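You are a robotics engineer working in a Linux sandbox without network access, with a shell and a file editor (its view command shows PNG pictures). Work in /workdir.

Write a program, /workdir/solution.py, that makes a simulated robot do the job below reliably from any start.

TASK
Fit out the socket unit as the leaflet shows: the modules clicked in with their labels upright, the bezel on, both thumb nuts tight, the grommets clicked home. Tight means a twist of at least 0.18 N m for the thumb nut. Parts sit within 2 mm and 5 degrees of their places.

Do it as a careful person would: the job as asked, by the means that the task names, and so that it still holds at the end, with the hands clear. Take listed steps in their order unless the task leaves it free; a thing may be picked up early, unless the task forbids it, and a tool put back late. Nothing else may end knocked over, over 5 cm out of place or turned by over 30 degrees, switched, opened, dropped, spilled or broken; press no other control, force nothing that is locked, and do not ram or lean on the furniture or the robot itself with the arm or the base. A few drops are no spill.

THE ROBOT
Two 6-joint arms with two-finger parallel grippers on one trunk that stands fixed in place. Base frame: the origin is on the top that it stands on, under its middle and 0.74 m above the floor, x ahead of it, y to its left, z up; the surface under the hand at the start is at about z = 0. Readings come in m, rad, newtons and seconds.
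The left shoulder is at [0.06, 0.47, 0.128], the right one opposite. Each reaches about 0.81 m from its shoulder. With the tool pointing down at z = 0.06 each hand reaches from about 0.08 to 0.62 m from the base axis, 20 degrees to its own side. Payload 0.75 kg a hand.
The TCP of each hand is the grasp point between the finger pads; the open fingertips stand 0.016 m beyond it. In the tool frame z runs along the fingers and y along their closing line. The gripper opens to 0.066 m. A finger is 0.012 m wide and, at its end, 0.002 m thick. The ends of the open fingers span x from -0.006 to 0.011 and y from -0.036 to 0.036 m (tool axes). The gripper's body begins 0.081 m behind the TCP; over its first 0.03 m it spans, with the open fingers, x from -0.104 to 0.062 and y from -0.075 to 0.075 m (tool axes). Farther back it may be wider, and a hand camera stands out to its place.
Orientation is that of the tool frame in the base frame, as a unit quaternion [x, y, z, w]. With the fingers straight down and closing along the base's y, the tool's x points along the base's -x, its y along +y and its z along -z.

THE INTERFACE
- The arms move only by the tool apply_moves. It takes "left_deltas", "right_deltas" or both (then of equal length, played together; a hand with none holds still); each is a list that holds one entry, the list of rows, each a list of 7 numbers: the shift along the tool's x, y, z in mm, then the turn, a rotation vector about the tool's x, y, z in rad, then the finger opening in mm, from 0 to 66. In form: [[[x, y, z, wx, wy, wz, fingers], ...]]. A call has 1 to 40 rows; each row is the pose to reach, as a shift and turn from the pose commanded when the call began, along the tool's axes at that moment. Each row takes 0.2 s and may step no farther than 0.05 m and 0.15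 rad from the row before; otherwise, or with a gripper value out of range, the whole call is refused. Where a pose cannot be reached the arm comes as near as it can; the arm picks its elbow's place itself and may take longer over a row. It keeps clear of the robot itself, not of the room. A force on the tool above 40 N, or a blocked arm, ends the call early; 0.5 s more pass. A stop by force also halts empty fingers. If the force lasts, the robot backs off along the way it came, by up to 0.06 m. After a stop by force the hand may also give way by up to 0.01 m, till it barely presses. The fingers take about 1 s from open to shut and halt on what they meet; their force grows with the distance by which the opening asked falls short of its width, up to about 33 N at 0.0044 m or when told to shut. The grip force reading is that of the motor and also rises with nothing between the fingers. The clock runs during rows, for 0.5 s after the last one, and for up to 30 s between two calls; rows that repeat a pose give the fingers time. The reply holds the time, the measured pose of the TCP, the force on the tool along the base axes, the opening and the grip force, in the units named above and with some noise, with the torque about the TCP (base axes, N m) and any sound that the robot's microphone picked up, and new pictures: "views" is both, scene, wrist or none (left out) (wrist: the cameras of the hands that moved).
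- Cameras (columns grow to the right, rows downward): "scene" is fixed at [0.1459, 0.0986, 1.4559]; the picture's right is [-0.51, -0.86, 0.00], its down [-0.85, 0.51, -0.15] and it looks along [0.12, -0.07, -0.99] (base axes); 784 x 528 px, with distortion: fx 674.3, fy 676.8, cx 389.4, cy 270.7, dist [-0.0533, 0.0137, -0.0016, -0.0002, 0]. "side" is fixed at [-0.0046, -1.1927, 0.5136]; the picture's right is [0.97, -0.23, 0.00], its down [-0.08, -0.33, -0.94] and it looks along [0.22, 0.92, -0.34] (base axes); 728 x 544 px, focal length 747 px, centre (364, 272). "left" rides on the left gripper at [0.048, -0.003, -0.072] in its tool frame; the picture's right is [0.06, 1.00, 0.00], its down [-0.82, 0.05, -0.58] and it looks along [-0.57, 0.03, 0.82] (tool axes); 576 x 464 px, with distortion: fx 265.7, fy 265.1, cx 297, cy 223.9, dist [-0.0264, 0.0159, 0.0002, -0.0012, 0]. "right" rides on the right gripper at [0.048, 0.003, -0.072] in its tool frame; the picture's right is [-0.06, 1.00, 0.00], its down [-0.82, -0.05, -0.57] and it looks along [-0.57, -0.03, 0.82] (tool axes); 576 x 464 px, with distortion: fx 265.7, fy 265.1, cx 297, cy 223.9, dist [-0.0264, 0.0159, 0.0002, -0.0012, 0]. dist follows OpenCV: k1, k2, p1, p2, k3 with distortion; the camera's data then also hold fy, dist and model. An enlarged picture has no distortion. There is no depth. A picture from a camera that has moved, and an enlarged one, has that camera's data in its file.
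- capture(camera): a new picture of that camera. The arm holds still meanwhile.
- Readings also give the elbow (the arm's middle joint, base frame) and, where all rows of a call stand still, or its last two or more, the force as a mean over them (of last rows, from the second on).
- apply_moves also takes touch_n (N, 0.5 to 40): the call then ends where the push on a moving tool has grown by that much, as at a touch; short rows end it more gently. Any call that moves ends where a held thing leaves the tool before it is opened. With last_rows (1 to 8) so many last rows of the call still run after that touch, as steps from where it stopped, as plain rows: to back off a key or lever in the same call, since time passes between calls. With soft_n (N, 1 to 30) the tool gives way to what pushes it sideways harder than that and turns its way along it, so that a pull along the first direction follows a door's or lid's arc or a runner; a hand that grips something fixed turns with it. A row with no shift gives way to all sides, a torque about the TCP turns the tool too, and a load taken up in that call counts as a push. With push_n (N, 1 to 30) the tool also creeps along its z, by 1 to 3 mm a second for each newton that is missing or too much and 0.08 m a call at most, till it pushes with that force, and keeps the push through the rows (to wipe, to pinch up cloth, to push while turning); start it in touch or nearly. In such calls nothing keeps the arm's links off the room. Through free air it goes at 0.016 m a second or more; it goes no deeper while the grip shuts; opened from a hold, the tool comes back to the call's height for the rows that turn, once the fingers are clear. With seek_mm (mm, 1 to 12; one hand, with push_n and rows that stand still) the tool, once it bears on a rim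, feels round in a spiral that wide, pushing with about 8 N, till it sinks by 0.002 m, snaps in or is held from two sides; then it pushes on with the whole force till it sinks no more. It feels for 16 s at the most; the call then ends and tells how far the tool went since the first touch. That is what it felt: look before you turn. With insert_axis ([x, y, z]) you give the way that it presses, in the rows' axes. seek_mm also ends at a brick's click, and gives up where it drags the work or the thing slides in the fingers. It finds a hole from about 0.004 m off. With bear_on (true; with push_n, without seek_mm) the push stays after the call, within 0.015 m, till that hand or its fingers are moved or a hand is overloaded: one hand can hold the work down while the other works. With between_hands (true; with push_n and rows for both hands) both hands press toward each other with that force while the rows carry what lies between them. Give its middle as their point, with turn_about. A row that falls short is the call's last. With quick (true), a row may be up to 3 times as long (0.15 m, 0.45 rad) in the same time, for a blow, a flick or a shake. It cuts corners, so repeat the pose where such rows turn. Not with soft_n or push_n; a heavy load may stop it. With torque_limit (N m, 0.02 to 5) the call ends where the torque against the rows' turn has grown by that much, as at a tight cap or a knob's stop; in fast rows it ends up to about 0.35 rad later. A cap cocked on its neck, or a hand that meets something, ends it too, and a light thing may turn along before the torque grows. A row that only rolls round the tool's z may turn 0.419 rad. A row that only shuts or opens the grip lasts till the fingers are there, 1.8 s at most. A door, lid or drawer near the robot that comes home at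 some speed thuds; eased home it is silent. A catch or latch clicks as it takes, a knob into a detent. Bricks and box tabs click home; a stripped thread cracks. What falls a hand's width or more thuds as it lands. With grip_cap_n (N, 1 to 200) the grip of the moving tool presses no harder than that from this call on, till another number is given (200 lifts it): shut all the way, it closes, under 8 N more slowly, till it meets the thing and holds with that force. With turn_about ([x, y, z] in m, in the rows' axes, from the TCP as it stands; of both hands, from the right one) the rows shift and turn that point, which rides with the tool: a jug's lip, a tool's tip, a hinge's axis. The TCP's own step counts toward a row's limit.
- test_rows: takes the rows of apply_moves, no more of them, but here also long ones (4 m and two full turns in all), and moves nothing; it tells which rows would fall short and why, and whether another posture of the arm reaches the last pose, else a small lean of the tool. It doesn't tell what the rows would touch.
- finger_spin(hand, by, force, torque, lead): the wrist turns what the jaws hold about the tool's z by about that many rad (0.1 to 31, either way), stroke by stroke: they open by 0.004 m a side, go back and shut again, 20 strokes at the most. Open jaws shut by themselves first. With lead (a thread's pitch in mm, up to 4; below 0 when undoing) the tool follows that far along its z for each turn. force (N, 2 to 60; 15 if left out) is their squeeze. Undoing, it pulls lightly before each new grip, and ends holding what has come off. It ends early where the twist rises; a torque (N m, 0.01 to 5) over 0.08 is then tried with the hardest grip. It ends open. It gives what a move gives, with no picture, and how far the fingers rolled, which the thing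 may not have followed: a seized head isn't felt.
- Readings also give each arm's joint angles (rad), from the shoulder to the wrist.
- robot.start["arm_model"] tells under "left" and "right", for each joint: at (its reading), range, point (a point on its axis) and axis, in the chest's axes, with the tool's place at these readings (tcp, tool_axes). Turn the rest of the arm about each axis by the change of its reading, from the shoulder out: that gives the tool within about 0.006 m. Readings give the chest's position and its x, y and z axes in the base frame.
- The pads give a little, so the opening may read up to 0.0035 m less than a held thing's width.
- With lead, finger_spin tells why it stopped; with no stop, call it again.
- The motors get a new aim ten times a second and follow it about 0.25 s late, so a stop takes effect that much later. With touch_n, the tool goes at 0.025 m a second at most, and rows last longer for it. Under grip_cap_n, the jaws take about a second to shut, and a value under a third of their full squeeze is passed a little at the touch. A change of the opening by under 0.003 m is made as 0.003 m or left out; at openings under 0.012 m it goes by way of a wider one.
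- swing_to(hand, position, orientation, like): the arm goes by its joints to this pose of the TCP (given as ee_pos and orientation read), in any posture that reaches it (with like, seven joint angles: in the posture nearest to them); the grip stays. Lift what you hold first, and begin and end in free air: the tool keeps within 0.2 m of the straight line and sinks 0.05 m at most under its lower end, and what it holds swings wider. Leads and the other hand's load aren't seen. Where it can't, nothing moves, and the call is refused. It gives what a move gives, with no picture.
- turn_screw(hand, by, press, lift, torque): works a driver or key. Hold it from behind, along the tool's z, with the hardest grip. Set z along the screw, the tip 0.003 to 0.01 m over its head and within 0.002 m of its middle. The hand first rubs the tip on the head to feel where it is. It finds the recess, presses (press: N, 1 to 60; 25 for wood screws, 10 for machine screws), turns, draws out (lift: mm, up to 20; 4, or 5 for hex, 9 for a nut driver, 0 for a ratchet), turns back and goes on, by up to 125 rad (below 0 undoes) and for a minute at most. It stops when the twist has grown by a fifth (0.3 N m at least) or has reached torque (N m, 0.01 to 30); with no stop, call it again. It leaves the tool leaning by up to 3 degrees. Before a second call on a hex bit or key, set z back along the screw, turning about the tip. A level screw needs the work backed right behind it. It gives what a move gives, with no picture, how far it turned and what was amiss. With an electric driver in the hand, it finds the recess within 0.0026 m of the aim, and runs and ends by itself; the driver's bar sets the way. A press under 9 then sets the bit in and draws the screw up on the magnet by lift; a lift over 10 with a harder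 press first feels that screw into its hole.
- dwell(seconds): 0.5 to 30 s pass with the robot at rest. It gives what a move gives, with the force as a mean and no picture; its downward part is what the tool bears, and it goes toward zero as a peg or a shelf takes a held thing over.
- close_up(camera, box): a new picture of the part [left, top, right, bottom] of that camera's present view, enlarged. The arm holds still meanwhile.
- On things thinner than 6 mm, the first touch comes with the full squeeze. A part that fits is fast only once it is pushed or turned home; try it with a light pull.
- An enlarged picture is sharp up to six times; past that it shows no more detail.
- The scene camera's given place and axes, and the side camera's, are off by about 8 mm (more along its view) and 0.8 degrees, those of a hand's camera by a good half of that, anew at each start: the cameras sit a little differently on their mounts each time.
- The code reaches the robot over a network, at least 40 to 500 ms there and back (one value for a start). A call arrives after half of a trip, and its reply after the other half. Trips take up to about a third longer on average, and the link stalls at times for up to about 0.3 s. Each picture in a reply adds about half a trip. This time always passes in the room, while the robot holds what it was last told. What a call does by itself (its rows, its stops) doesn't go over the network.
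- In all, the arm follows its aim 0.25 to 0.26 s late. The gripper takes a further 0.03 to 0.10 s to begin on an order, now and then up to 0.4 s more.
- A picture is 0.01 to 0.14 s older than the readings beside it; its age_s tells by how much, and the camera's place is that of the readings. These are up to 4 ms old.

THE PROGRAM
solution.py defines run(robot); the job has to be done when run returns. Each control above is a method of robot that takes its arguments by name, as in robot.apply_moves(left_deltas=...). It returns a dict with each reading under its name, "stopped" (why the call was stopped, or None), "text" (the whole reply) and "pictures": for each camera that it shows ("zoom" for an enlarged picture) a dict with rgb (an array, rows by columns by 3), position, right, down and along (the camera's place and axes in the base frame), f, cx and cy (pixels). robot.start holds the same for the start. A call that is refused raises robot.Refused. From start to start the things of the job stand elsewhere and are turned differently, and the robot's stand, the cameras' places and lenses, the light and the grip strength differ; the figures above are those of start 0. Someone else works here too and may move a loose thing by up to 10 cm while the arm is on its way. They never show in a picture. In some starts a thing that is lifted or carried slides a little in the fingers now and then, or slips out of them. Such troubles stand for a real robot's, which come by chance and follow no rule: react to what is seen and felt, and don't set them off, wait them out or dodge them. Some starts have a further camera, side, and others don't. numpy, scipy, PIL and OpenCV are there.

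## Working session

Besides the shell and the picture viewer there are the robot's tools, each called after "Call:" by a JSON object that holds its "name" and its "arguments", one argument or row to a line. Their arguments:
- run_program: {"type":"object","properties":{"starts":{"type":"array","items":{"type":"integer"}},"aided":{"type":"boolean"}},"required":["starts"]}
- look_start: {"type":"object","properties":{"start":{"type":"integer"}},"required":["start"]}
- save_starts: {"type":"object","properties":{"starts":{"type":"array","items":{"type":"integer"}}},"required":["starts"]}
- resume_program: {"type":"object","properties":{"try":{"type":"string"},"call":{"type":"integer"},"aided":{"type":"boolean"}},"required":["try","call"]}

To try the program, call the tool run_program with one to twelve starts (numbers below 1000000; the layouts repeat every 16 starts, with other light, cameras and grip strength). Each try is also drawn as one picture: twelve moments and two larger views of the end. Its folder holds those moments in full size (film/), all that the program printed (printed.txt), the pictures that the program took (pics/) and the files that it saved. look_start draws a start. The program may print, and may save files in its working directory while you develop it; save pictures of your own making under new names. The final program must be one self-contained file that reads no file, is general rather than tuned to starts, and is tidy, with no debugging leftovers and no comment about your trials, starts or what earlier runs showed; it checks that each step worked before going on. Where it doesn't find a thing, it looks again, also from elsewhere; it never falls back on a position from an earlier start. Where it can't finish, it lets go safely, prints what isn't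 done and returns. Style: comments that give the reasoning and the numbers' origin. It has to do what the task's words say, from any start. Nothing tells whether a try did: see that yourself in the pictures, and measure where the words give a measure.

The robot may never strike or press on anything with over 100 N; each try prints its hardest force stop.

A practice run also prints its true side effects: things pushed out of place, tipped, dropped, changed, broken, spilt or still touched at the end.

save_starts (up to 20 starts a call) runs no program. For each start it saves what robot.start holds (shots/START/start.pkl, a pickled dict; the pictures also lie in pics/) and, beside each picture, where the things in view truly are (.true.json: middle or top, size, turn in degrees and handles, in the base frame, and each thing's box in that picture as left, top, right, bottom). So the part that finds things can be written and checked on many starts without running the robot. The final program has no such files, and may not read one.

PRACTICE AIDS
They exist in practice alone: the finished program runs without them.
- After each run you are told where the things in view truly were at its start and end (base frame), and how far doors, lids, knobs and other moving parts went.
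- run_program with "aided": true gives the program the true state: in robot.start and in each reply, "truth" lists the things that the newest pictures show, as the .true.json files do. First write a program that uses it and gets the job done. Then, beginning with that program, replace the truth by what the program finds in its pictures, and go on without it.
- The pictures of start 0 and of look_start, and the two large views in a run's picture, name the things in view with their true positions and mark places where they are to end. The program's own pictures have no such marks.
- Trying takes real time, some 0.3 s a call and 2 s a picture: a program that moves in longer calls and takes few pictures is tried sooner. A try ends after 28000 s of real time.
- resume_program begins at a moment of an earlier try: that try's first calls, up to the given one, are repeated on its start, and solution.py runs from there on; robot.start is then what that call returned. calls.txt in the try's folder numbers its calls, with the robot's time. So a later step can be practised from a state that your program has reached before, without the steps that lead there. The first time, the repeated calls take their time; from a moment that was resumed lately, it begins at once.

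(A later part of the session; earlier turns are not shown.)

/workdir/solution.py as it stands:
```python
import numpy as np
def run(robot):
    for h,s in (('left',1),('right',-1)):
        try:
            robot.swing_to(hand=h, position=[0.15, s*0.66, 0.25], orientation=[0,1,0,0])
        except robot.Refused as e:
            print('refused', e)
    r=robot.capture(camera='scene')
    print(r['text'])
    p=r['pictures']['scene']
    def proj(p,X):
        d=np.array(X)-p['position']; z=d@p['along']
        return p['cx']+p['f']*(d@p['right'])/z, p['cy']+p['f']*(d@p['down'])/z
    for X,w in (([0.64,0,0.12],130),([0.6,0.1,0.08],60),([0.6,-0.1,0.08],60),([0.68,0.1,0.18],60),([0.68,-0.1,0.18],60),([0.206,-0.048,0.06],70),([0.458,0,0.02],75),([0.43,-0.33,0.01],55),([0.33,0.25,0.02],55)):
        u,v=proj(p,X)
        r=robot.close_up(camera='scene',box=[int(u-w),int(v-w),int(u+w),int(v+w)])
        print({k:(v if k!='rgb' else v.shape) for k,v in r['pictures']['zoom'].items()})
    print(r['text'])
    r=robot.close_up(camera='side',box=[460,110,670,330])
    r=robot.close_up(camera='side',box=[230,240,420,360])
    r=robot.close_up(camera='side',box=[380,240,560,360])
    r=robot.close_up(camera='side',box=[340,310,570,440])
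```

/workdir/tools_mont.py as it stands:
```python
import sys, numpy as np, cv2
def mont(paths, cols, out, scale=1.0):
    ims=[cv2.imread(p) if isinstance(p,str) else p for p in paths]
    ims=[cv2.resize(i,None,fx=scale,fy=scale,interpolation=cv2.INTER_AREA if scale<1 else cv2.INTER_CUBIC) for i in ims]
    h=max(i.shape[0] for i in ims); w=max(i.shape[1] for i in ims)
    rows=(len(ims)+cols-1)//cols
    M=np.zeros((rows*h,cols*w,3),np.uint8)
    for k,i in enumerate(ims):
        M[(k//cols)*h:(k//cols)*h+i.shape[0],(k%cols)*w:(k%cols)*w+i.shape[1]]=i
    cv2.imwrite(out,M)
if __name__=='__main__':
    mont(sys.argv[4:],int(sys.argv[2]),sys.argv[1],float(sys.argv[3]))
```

Call:
{"name": "run_program", "arguments": {
  "starts": [0]
}}

```text
start 0: the program ran to its end; ended at 8 s after 16 calls; force stops 1, the hardest at 40 N; side effects: none; picture: runs/002_start0/film.png
truly, at the start (base frame, m): socket unit housing middle [0.206, -0.048, 0.033], turned 140.0 degrees; bezel middle [0.458, 0.002, 0.019], turned -80.0 degrees; mains socket module middle [0.275, 0.257, 0.02], turned -133.0 degrees; mains socket module middle [0.38, 0.399, 0.02], turned -104.0 degrees; switch module middle [0.354, 0.245, 0.02], turned 59.0 degrees; charging module middle [0.387, -0.336, 0.011], turned -89.0 degrees; laptop module middle [0.476, -0.189, 0.011], turned 85.0 degrees; video module middle [0.458, 0.206, 0.011], turned -99.0 degrees; network module middle [0.241, -0.355, 0.011], turned 166.0 degrees; network module middle [0.248, -0.265, 0.011], turned -1.0 degrees; audio module middle [0.463, -0.319, 0.011], turned -67.0 degrees; thumb nut middle [0.127, -0.274, 0.007], turned 79.0 degrees; cable grommet middle [0.527, 0.295, 0.014], turned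 -19.0 degrees; thumb nut middle [0.42, -0.388, 0.007], turned 173.0 degrees; cable grommet middle [0.294, 0.121, 0.014], turned 79.0 degrees; bezel rest middle [0.458, 0.002, 0.007], turned -80.0 degrees
truly, at the end (base frame, m): socket unit housing middle [0.206, -0.048, 0.033], turned 140.0 degrees; bezel middle [0.458, 0.002, 0.019], turned -80.0 degrees; mains socket module middle [0.275, 0.257, 0.02], turned -133.0 degrees; mains socket module middle [0.38, 0.399, 0.02], turned -104.0 degrees; switch module middle [0.354, 0.245, 0.02], turned 59.0 degrees; charging module middle [0.387, -0.336, 0.011], turned -89.0 degrees; laptop module middle [0.476, -0.189, 0.011], turned 85.0 degrees; video module middle [0.458, 0.206, 0.011], turned -99.0 degrees; network module middle [0.241, -0.355, 0.011], turned 166.0 degrees; network module middle [0.248, -0.265, 0.011], turned -1.0 degrees; audio module middle [0.463, -0.319, 0.011], turned -67.0 degrees; thumb nut middle [0.127, -0.274, 0.007], turned 79.0 degrees; cable grommet middle [0.527, 0.295, 0.014], turned -19.0 degrees; thumb nut middle [0.42, -0.388, 0.007], turned 173.0 degrees; cable grommet middle [0.294, 0.121, 0.014], turned 79.0 degrees
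taken
{'position': array([0.1459, 0.0986, 1.4559]), 'right': array([-0.5127, -0.8586,  0.    ]), 'down': array([-0.8495,  0.5072, -0.1453]), 'along': array([ 0.1247, -0.0745, -0.9894]), 'f': 1356.9, 'cx': 559.9, 'cy': 534.2, 'age_s': 0.038, 'rgb': (527, 784, 3)}
{'position': array([0.1459, 0.0986, 1.4559]), 'right': array([-0.5127, -0.8586,  0.    ]), 'down': array([-0.8495,  0.5072, -0.1453]), 'along': array([ 0.1247, -0.0745, -0.9894]), 'f': 2955.3, 'cx': 882.0, 'cy': 652.1, 'age_s': 0.041, 'rgb': (527, 784, 3)}
{'position': array([0.1459, 0.0986, 1.4559]), 'right': array([-0.5127, -0.8586,  0.    ]), 'down': array([-0.8495,  0.5072, -0.1453]), 'along': array([ 0.1247, -0.0745, -0.9894]), 'f': 2953.2, 'cx': 521.3, 'cy': 857.2, 'age_s': 0.043, 'rgb': (527, 784, 3)}
{'position': array([0.1459, 0.0986, 1.4559]), 'right': array([-0.5127, -0.8586,  0.    ]), 'down': array([-0.8495,  0.5072, -0.1453]), 'along': array([ 0.1247, -0.0745, -0.9894]), 'f': 2938.8, 'cx': 1007.5, 'cy': 860.0, 'age_s': 0.046, 'rgb': (527, 784, 3)}
{'position': array([0.1459, 0.0986, 1.4559]), 'right': array([-0.5127, -0.8586,  0.    ]), 'down': array([-0.8495,  0.5072, -0.1453]), 'along': array([ 0.1247, -0.0745, -0.9894]), 'f': 2936.7, 'cx': 621.7, 'cy': 1072.9, 'age_s': 0.015, 'rgb': (527, 784, 3)}
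{'position': array([0.1459, 0.0986, 1.4559]), 'right': array([-0.5127, -0.8586,  0.    ]), 'down': array([-0.8495,  0.5072, -0.1453]), 'along': array([ 0.1247, -0.0745, -0.9894]), 'f': 2539.2, 'cx': 219.5, 'cy': 126.3, 'age_s': 0.018, 'rgb': (527, 784, 3)}
{'position': array([0.1459, 0.0986, 1.4559]), 'right': array([-0.5127, -0.8586,  0.    ]), 'down': array([-0.8495,  0.5072, -0.1453]), 'along': array([ 0.1247, -0.0745, -0.9894]), 'f': 2372.9, 'cx': 516.9, 'cy': 437.8, 'age_s': 0.02, 'rgb': (527, 784, 3)}
{'position': array([0.1459, 0.0986, 1.4559]), 'right': array([-0.5127, -0.8586,  0.    ]), 'down': array([-0.8495,  0.5072, -0.1453]), 'along': array([ 0.1247, -0.0745, -0.9894]), 'f': 3220.3, 'cx': -85.8, 'cy': 801.4, 'age_s': 0.046, 'rgb': (527, 784, 3)}
{'position': array([0.1459, 0.0986, 1.4559]), 'right': array([-0.5127, -0.8586,  0.    ]), 'down': array([-0.8495,  0.5072, -0.1453]), 'along': array([ 0.1247, -0.0745, -0.9894]), 'f': 3222.8, 'cx': 902.3, 'cy': -25.6, 'age_s': 0.015, 'rgb': (527, 784, 3)}
4.78 times; it has an f, cx and cy of its own
```

```bash
cd /workdir; ls runs/002_start0 runs/002_start0/*/ | head -80; cat runs/002_start0/calls.txt; head -30 runs/002_start0/printed.txt; cd runs/002_start0/pics; python3 ../../../tools_mont.py ../../../tmp/m1.png 2 1 $(ls *zoom*.png | sed -n 2,5p);  python3 ../../../tools_mont.py ../../../tmp/m2.png 2 1 $(ls *zoom*.png | sed -n 6,9p); python3 ../../../tools_mont.py ../../../tmp/m3.png 2 1 $(ls *zoom*.png | sed -n 10,13p)
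```

```text
runs/002_start0:
calls.txt
film
film.png
pics
printed.txt
solution.py

runs/002_start0/film/:
00_0s.png
01_0s.png
02_6s.png
03_6s.png
04_6s.png
05_6s.png
06_6s.png
07_6s.png
08_6s.png
09_6s.png
10_8s.png
11_8s.png

runs/002_start0/pics/:
000_left.json
000_left.png
000_right.json
000_right.png
000_scene.json
000_scene.png
000_side.json
000_side.png
004_scene.json
004_scene.png
005_zoom.json
005_zoom.png
006_zoom.json
006_zoom.png
007_zoom.json
007_zoom.png
008_zoom.json
008_zoom.png
009_zoom.json
009_zoom.png
010_zoom.json
010_zoom.png
011_zoom.json
011_zoom.png
012_zoom.json
012_zoom.png
013_zoom.json
013_zoom.png
014_zoom.json
014_zoom.png
015_zoom.json
015_zoom.png
016_zoom.json
016_zoom.png
017_zoom.json
017_zoom.png
1 2.9 s swing_to
2 6.0 s swing_to
3 6.0 s capture
4 6.2 s close_up
5 6.4 s close_up
6 6.5 s close_up
7 6.7 s close_up
8 6.9 s close_up
9 7.0 s close_up
10 7.2 s close_up
11 7.4 s close_up
12 7.5 s close_up
13 7.7 s close_up
14 7.9 s close_up
15 8.1 s close_up
16 8.2 s close_up
taken
{'position': array([0.1459, 0.0986, 1.4559]), 'right': array([-0.5127, -0.8586,  0.    ]), 'down': array([-0.8495,  0.5072, -0.1453]), 'along': array([ 0.1247, -0.0745, -0.9894]), 'f': 1356.9, 'cx': 559.9, 'cy': 534.2, 'age_s': 0.038, 'rgb': (527, 784, 3)}
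{'position': array([0.1459, 0.0986, 1.4559]), 'right': array([-0.5127, -0.8586,  0.    ]), 'down': array([-0.8495,  0.5072, -0.1453]), 'along': array([ 0.1247, -0.0745, -0.9894]), 'f': 2955.3, 'cx': 882.0, 'cy': 652.1, 'age_s': 0.041, 'rgb': (527, 784, 3)}
{'position': array([0.1459, 0.0986, 1.4559]), 'right': array([-0.5127, -0.8586,  0.    ]), 'down': array([-0.8495,  0.5072, -0.1453]), 'along': array([ 0.1247, -0.0745, -0.9894]), 'f': 2953.2, 'cx': 521.3, 'cy': 857.2, 'age_s': 0.043, 'rgb': (527, 784, 3)}
{'position': array([0.1459, 0.0986, 1.4559]), 'right': array([-0.5127, -0.8586,  0.    ]), 'down': array([-0.8495,  0.5072, -0.1453]), 'along': array([ 0.1247, -0.0745, -0.9894]), 'f': 2938.8, 'cx': 1007.5, 'cy': 860.0, 'age_s': 0.046, 'rgb': (527, 784, 3)}
{'position': array([0.1459, 0.0986, 1.4559]), 'right': array([-0.5127, -0.8586,  0.    ]), 'down': array([-0.8495,  0.5072, -0.1453]), 'along': array([ 0.1247, -0.0745, -0.9894]), 'f': 2936.7, 'cx': 621.7, 'cy': 1072.9, 'age_s': 0.015, 'rgb': (527, 784, 3)}
{'position': array([0.1459, 0.0986, 1.4559]), 'right': array([-0.5127, -0.8586,  0.    ]), 'down': array([-0.8495,  0.5072, -0.1453]), 'along': array([ 0.1247, -0.0745, -0.9894]), 'f': 2539.2, 'cx': 219.5, 'cy': 126.3, 'age_s': 0.018, 'rgb': (527, 784, 3)}
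{'position': array([0.1459, 0.0986, 1.4559]), 'right': array([-0.5127, -0.8586,  0.    ]), 'down': array([-0.8495,  0.5072, -0.1453]), 'along': array([ 0.1247, -0.0745, -0.9894]), 'f': 2372.9, 'cx': 516.9, 'cy': 437.8, 'age_s': 0.02, 'rgb': (527, 784, 3)}
{'position': array([0.1459, 0.0986, 1.4559]), 'right': array([-0.5127, -0.8586,  0.    ]), 'down': array([-0.8495,  0.5072, -0.1453]), 'along': array([ 0.1247, -0.0745, -0.9894]), 'f': 3220.3, 'cx': -85.8, 'cy': 801.4, 'age_s': 0.046, 'rgb': (527, 784, 3)}
{'position': array([0.1459, 0.0986, 1.4559]), 'right': array([-0.5127, -0.8586,  0.    ]), 'down': array([-0.8495,  0.5072, -0.1453]), 'along': array([ 0.1247, -0.0745, -0.9894]), 'f': 3222.8, 'cx': 902.3, 'cy': -25.6, 'age_s': 0.015, 'rgb': (527, 784, 3)}
4.78 times; it has an f, cx and cy of its own
```

View /workdir/tmp/m1.png

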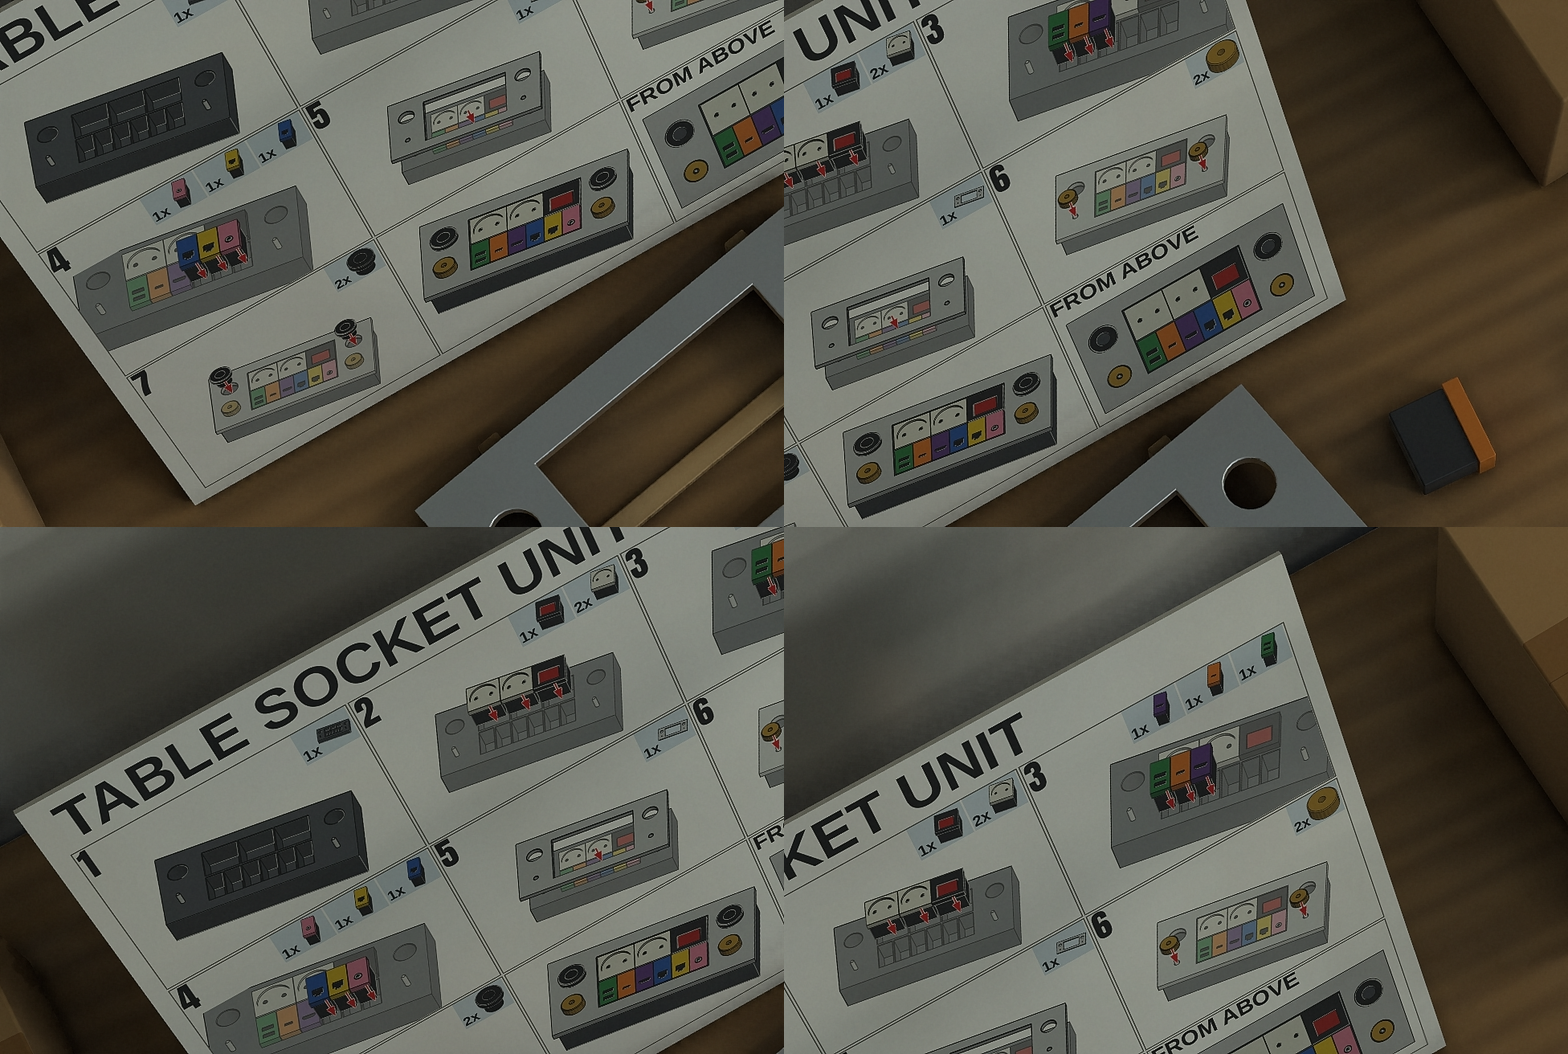

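View /workdir/tmp/m2.png

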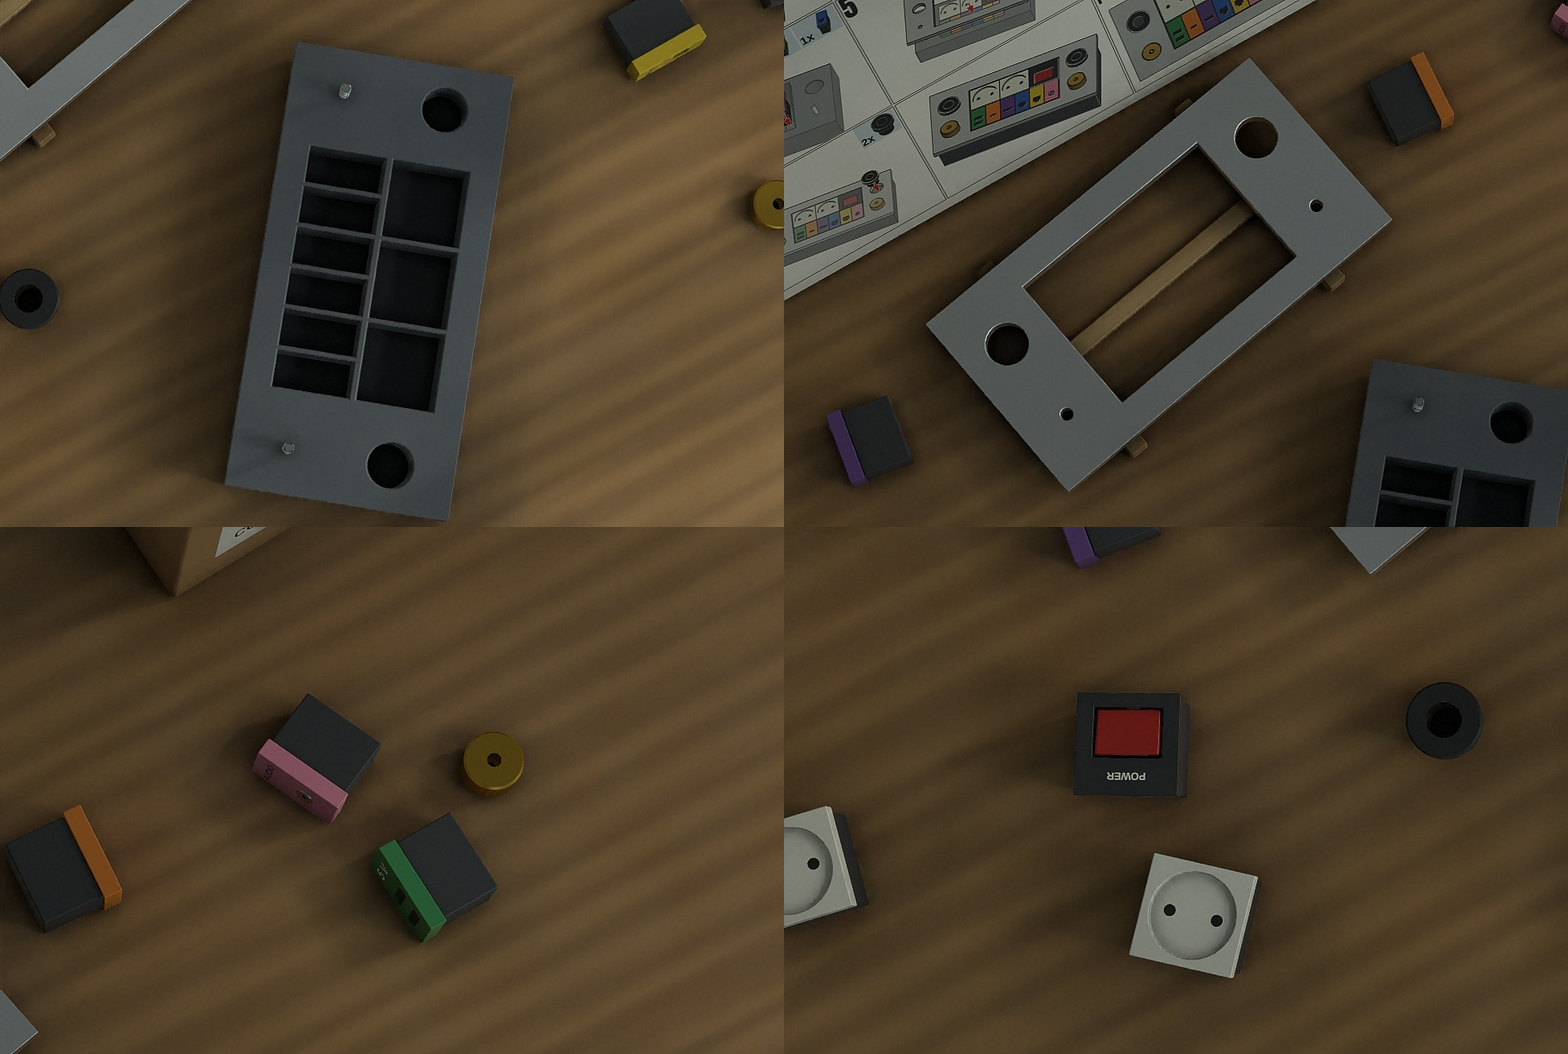

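View /workdir/tmp/m3.png

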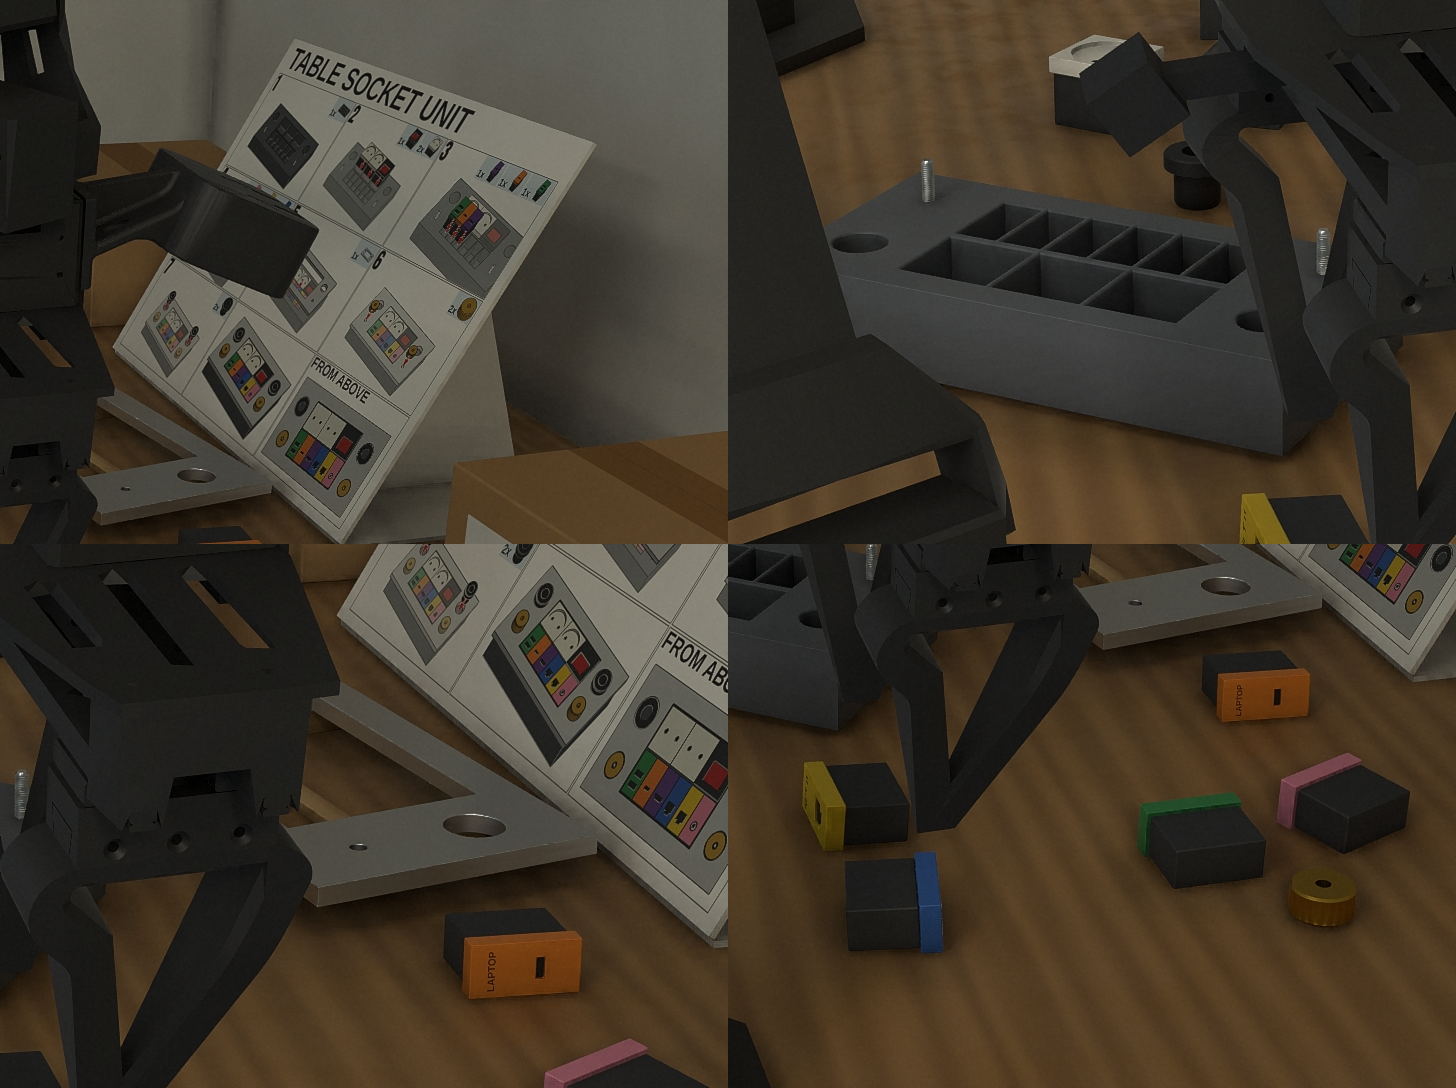

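```bash
cd /workdir; cat > tmp/leaf.py <<'E'
import pickle, numpy as np, cv2, json,glob
import sys; sys.path.insert(0,'.')
from tools_mont import mont
ims=[]
for s in range(16):
    st=pickle.load(open(f'shots/{s}/start.pkl','rb'))
    p=st['pictures']['scene']
    R=np.array([p['right'],p['down'],p['along']])
    # plane approx tilted
    u,v=np.meshgrid(np.linspace(0.33,-0.33,440),np.linspace(0.36,-0.03,260))
    X=np.stack([0.54+v*0.5,u,v*0.85],-1)
    c=(X-p['position'])@R.T
    x=c[...,0]/c[...,2];y=c[...,1]/c[...,2]; r2=x*x+y*y; k=1+p['dist'][0]*r2+p['dist'][1]*r2*r2
    im=cv2.remap(p['rgb'][...,::-1].copy(),(p['cx']+p['f']*x*k).astype('f4'),(p['cy']+p['fy']*y*k).astype('f4'),cv2.INTER_CUBIC)
    im=np.clip(im*1.4,0,255).astype('u1')
    ims.append(im)
mont(ims,4,'tmp/m1.png')
E
python3 tmp/leaf.py
```

```text
(no output)
```

View /workdir/tmp/m1.png

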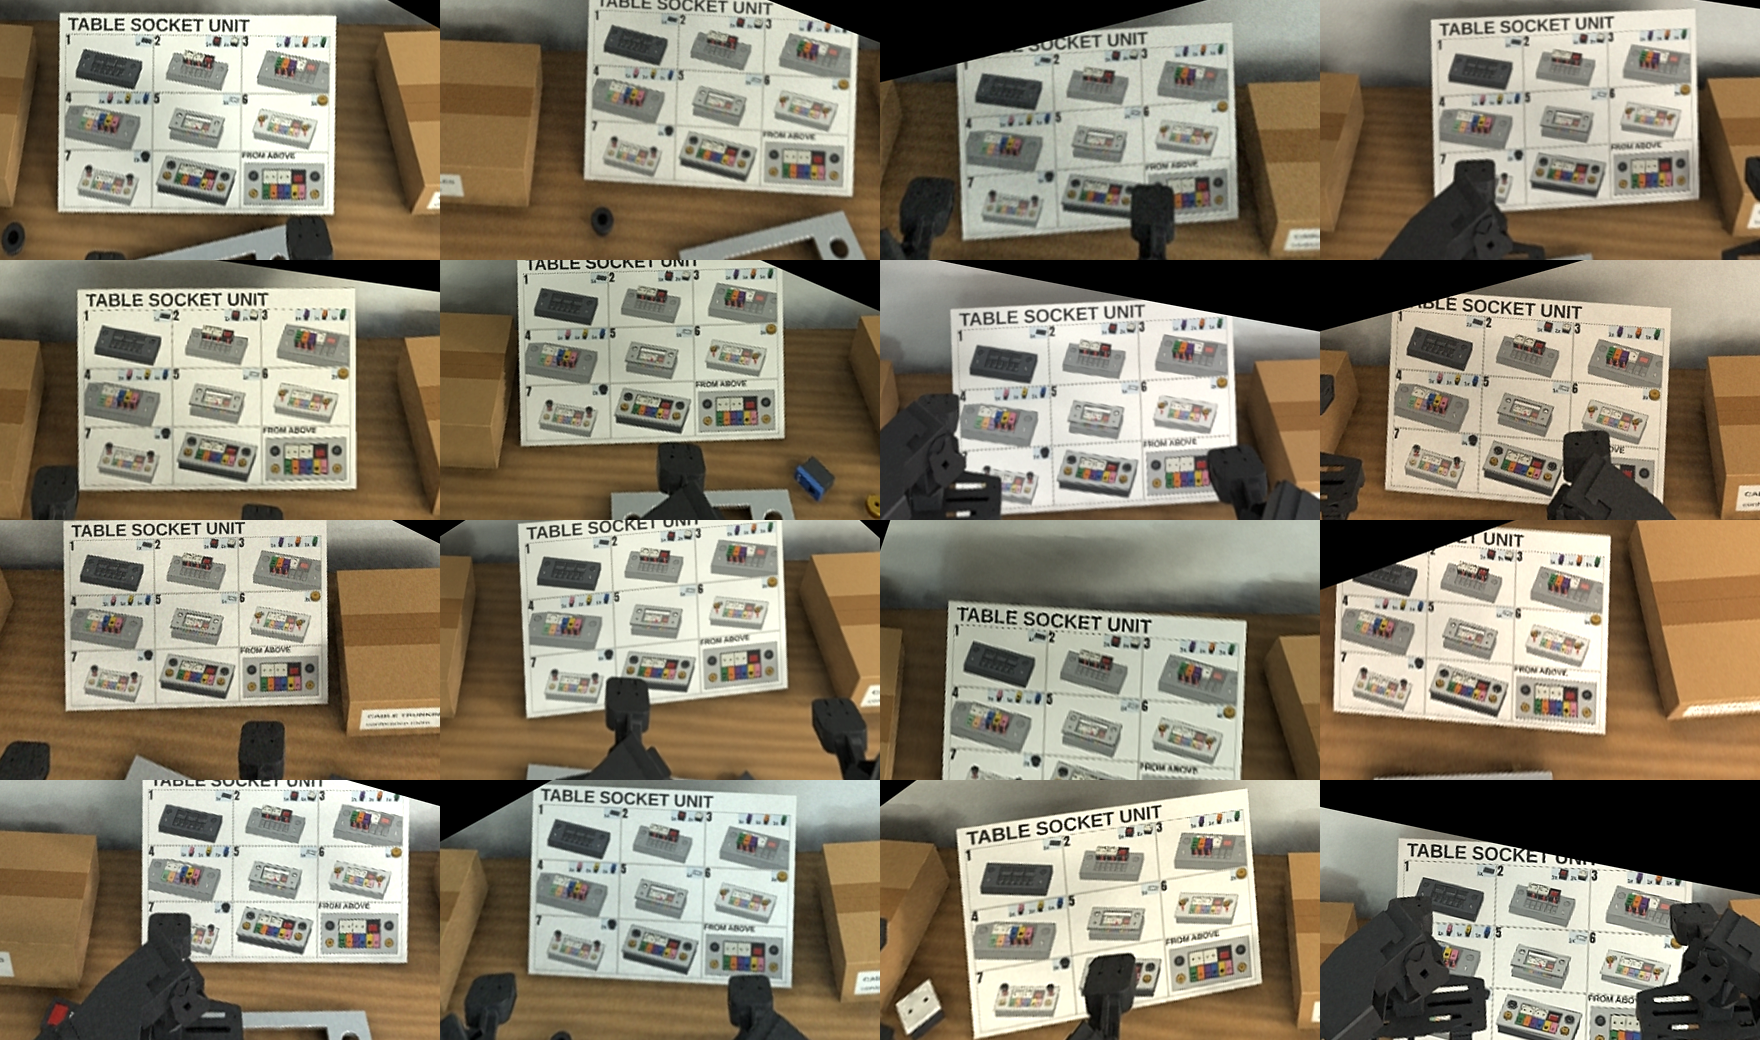

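View /workdir/runs/002_start0/film.png

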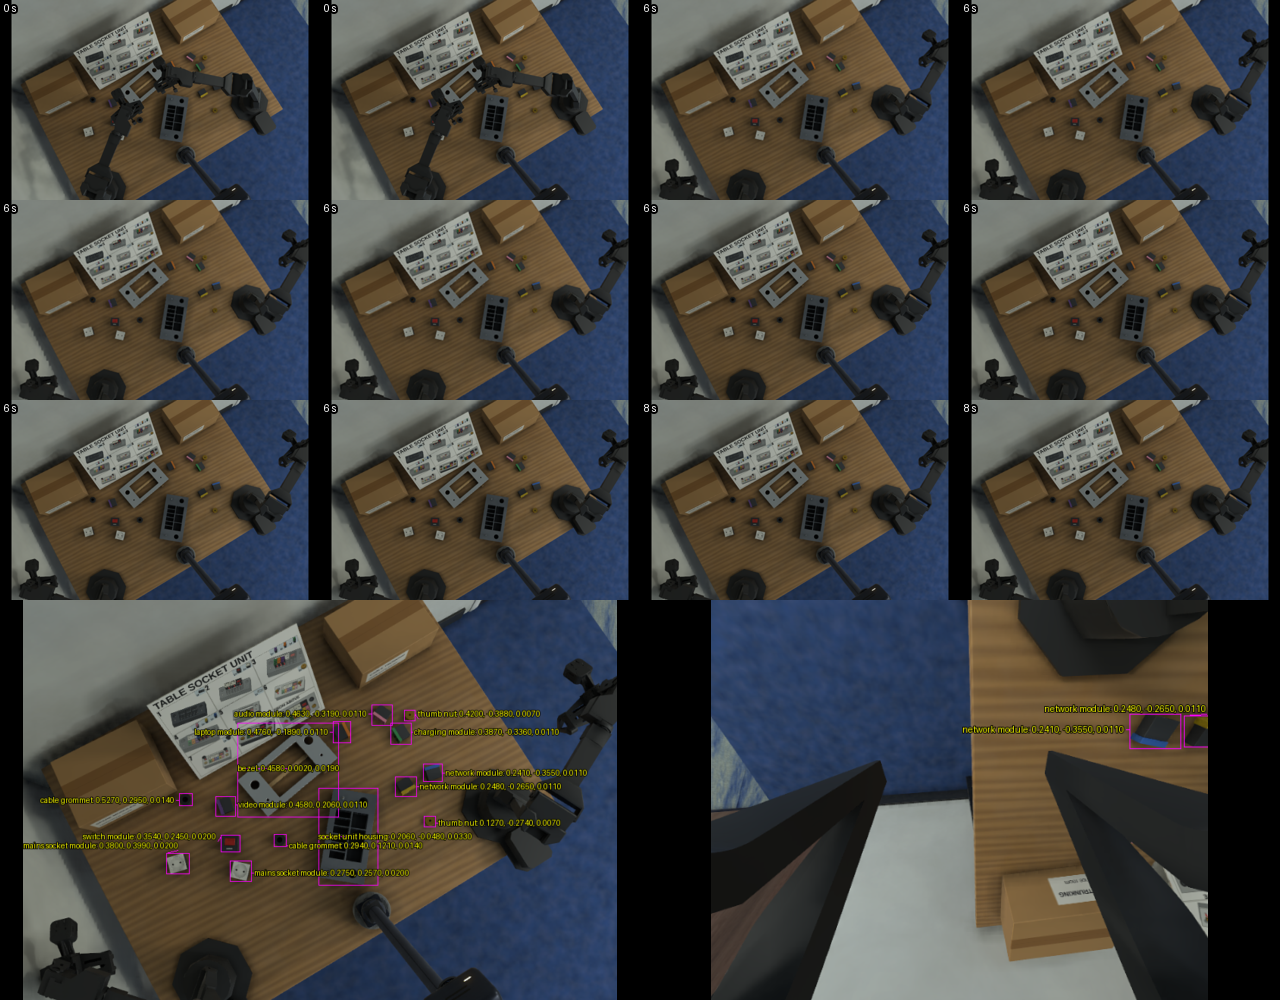

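```bash
cd /workdir; mkdir -p exp; cat > exp/base.py <<'E'
import numpy as np, pickle, time
from scipy.spatial.transform import Rotation as Rot
def T_(R,p):
    T=np.eye(4);T[:3,:3]=R;T[:3,3]=p;return T
def inv(T):
    return T_(T[:3,:3].T,-T[:3,:3].T@T[:3,3])
def rv(v): return Rot.from_rotvec(v).as_matrix()
def lg(R): return Rot.from_matrix(R).as_rotvec()
DOWN=np.diag([-1.,1,-1])
def down(yaw): return rv([0,0,yaw])@DOWN
def meas(r,h): return T_(Rot.from_quat(r[h+'_orientation']).as_matrix(),r[h+'_ee_pos'])
LOG=[]
class Bot:
    def __init__(s,robot):
        s.r=robot; s.last=robot.start
        s.cmd={h:meas(robot.start,h) for h in('left','right')}
        s.grip={'left':66,'right':66}
    def log(s,kind,h,r,**k):
        s.last=r
        LOG.append(dict(kind=kind,h=h,cmd=s.cmd[h].copy() if h else None,r={a:b for a,b in r.items() if a!='pictures'},**k))
    def swing(s,h,T):
        r=s.r.swing_to(hand=h,position=[float(x) for x in T[:3,3]],orientation=[float(x) for x in Rot.from_matrix(T[:3,:3]).as_quat()])
        s.cmd[h]=T.copy(); s.log('swing',h,r); return r
    def move(s,h,T,grip=None,step=0.03,hold=0,n=None,**k):
        if grip is not None: s.grip[h]=grip
        D=inv(s.cmd[h])@T; w=lg(D[:3,:3]); d=D[:3,3]
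        n=n or int(max(1,np.ceil(np.linalg.norm(d)/step),np.ceil(np.linalg.norm(w)/0.13)))
        rows=[[*map(float,d*1000*i/n),*map(float,w*i/n),s.grip[h]] for i in range(1,n+1)]
        rows+=[rows[-1]]*hold
        r=s.r.apply_moves(**{h+'_deltas':[rows]},**k)
        s.cmd[h]=T.copy(); s.log('move',h,r,k=k,n=n); return r
    def save(s): pickle.dump(LOG,open('log.pkl','wb'))
E
cat exp/base.py - > solution.py <<'E'
def run(robot):
    b=Bot(robot); t0=time.time()
    rng=np.random.default_rng(0)
    for h,sg in (('left',1),('right',-1)):
        r=b.swing(h,T_(down(0),[0.3,sg*0.3,0.2])); print(r['text']); print([k for k in r])
    for h,sg in (('left',1),('right',-1)):
        for i in range(14):
            T=T_(down(rng.uniform(-1,1)),[rng.uniform(0.15,0.4),sg*rng.uniform(0.0,0.3),rng.uniform(0.12,0.2)])
            r=b.move(h,T)
            if i==0: print(r['text'])
            print(h,np.round((meas(r,h)[:3,3]-T[:3,3])*1000,1),np.round(np.degrees(lg(meas(r,h)[:3,:3]@T[:3,:3].T)),2),r[h+'_contact_force'],r['stopped'],r['t'])
        T=T_(down(0),[0.2,sg*0.05,0.15]); b.move(h,T)
        for ax in range(3):
            for d in [1]*8+[-1]*14+[1]*6:
                T=T.copy();T[ax,3]+=d*0.001
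                r=b.move(h,T)
                print(h,ax,d,np.round((meas(r,h)[:3,3]-T[:3,3])*1000,1),r[h+'_joint angles'],r[h+'_contact_force'])
        r=robot.dwell(seconds=3); b.log('dwell',h,r); print(r['text'])
        b.move(h,T_(down(0),[0.3,sg*0.3,0.2]))
    b.save(); print('wall',time.time()-t0)
E
```

```text
(no output)
```

Call:
{"name": "run_program", "arguments": {
  "starts": [3]
}}

```text
start 3: the program ran to its end; ended at 217 s after 204 calls; force stops 0; side effects: none; picture: runs/003_start3/film.png
truly, at the start (base frame, m): socket unit housing middle [0.176, -0.069, 0.033], turned -88.0 degrees; bezel middle [0.443, 0.035, 0.019], turned -82.0 degrees; mains socket module middle [0.377, 0.245, 0.02], turned 48.0 degrees; mains socket module middle [0.133, 0.144, 0.02], turned 52.0 degrees; switch module middle [0.204, 0.386, 0.02], turned -108.0 degrees; charging module middle [0.472, -0.408, 0.011], turned -67.0 degrees; laptop module middle [0.402, -0.168, 0.011], turned 78.0 degrees; video module middle [0.136, 0.256, 0.011], turned 6.0 degrees; network module middle [0.485, -0.242, 0.011], turned 99.0 degrees; network module middle [0.374, -0.31, 0.011], turned 103.0 degrees; audio module middle [0.273, -0.367, 0.011], turned -167.0 degrees; thumb nut middle [0.328, -0.148, 0.007], turned -82.0 degrees; cable grommet middle [0.295, 0.135, 0.014], turned 7.0 degrees; thumb nut middle [0.337, -0.222, 0.007], turned -56.0 degrees; cable grommet middle [0.511, 0.336, 0.014], turned -96.0 degrees; bezel rest middle [0.443, 0.035, 0.007], turned -82.0 degrees
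truly, at the end (base frame, m): socket unit housing middle [0.176, -0.069, 0.033], turned -88.0 degrees; bezel middle [0.443, 0.035, 0.019], turned -82.0 degrees; mains socket module middle [0.377, 0.245, 0.02], turned 48.0 degrees; mains socket module middle [0.133, 0.144, 0.02], turned 52.0 degrees; switch module middle [0.204, 0.386, 0.02], turned -108.0 degrees; charging module middle [0.472, -0.408, 0.011], turned -67.0 degrees; laptop module middle [0.402, -0.168, 0.011], turned 78.0 degrees; video module middle [0.136, 0.256, 0.011], turned 6.0 degrees; network module middle [0.485, -0.242, 0.011], turned 99.0 degrees; network module middle [0.374, -0.31, 0.011], turned 103.0 degrees; audio module middle [0.273, -0.367, 0.011], turned -167.0 degrees; thumb nut middle [0.328, -0.148, 0.007], turned -82.0 degrees; cable grommet middle [0.295, 0.135, 0.014], turned 7.0 degrees; thumb nut middle [0.337, -0.222, 0.007], turned -56.0 degrees; cable grommet middle [0.511, 0.336, 0.014], turned -96.0 degrees; bezel rest middle [0.443, 0.035, 0.007], turned -82.0 degrees
9, 2.1]
right 2 -1 [ 0.2 -1.9 -7. ] [1.246, 0.311, 0.0, 1.419, 0.003, 1.429, 1.248] [1.4, 4.0, 2.5]
right 2 -1 [ 0.3 -1.5 -6.1] [1.246, 0.311, 0.0, 1.421, 0.003, 1.428, 1.248] [0.9, 3.7, 2.5]
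right 2 -1 [ 0.3 -1.6 -5.3] [1.246, 0.311, 0.0, 1.421, 0.003, 1.428, 1.248] [2.3, 3.2, 3.1]
right 2 -1 [ 0.4 -1.4 -4.8] [1.246, 0.311, 0.0, 1.422, 0.003, 1.422, 1.248] [1.0, 3.2, 3.4]
right 2 -1 [ 0.2 -1.4 -5.5] [1.246, 0.311, 0.0, 1.428, 0.003, 1.417, 1.248] [1.8, 3.1, 2.6]
right 2 -1 [ 0.2 -1.8 -5.4] [1.246, 0.311, 0.0, 1.431, 0.003, 1.415, 1.248] [2.1, 3.5, 2.6]
right 2 -1 [ 0.3 -1.5 -5.2] [1.246, 0.311, 0.0, 1.433, 0.003, 1.41, 1.248] [0.8, 0.9, 2.2]
right 2 -1 [ 0.1 -1.6 -5.5] [1.246, 0.311, 0.0, 1.438, 0.003, 1.407, 1.248] [1.5, 3.6, 2.0]
right 2 -1 [ 0.1 -1.7 -4.6] [1.246, 0.311, 0.0, 1.438, 0.003, 1.407, 1.248] [2.3, 3.9, 2.6]
right 2 -1 [ 0.2 -1.8 -4.9] [1.246, 0.311, 0.0, 1.442, 0.003, 1.401, 1.248] [1.5, 3.4, 2.6]
right 2 -1 [ 0.3 -1.4 -4. ] [1.246, 0.311, 0.0, 1.443, 0.003, 1.4, 1.248] [0.8, 1.1, 2.8]
right 2 -1 [ 0.  -1.9 -4.5] [1.246, 0.311, 0.0, 1.447, 0.003, 1.395, 1.248] [1.8, 2.1, 3.5]
right 2 1 [ 0.  -1.9 -5.6] [1.246, 0.312, 0.0, 1.449, 0.003, 1.395, 1.248] [-0.3, -0.8, 0.3]
right 2 1 [-0.1 -1.9 -6.7] [1.246, 0.312, 0.0, 1.449, 0.003, 1.395, 1.248] [-0.7, -2.8, -0.4]
right 2 1 [-0.3 -2.6 -7.6] [1.246, 0.312, 0.0, 1.447, 0.003, 1.398, 1.248] [-1.3, -5.0, -2.4]
right 2 1 [-0.3 -2.6 -8.5] [1.246, 0.312, 0.0, 1.447, 0.003, 1.398, 1.248] [-1.0, -4.9, -2.5]
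right 2 1 [-0.5 -2.6 -8.3] [1.246, 0.312, 0.0, 1.442, 0.003, 1.405, 1.248] [-1.7, -6.3, -3.2]
right 2 1 [-0.5 -2.4 -8.8] [1.246, 0.312, 0.0, 1.44, 0.003, 1.407, 1.248] [-2.5, -5.7, -2.7]
t: 213.9
left_ee_pos: [0.3004, 0.3007, 0.1954]
left_orientation: [-0.001, 1.0, 0.004, -0.005]
left_contact_force: [0.5, 0.3, 0.3]
left_mean force: [0.25, -0.22, 0.0]
left_moment: [0.02, 0.03, 0.02]
left_gripper_width: 0.066
left_grasp_force: 0.0
left_joint angles: [0.613, -0.199, 0.0, 1.899, 0.0, 1.456, 0.613]
left_elbow: [0.0589, 0.4709, 0.4339]
right_ee_pos: [0.1997, -0.0521, 0.1418]
right_orientation: [0.002, 1.0, -0.008, -0.004]
right_contact_force: [-2.4, -4.9, -1.8]
right_mean force: [-1.81, -5.64, -2.58]
right_moment: [0.23, -0.09, 0.02]
right_gripper_width: 0.066
right_grasp_force: 0.1
right_joint angles: [1.246, 0.312, 0.0, 1.438, 0.003, 1.407, 1.248]
right_elbow: [0.107, -0.329, 0.3948]
chest position: [-0.0, -0.0, 0.1281]
chest axes: [[1.0, 0.0, 0.0], [0.0, 1.0, 0.0], [0.0, 0.0, 1.0]]
wall 64.8831262588501
```

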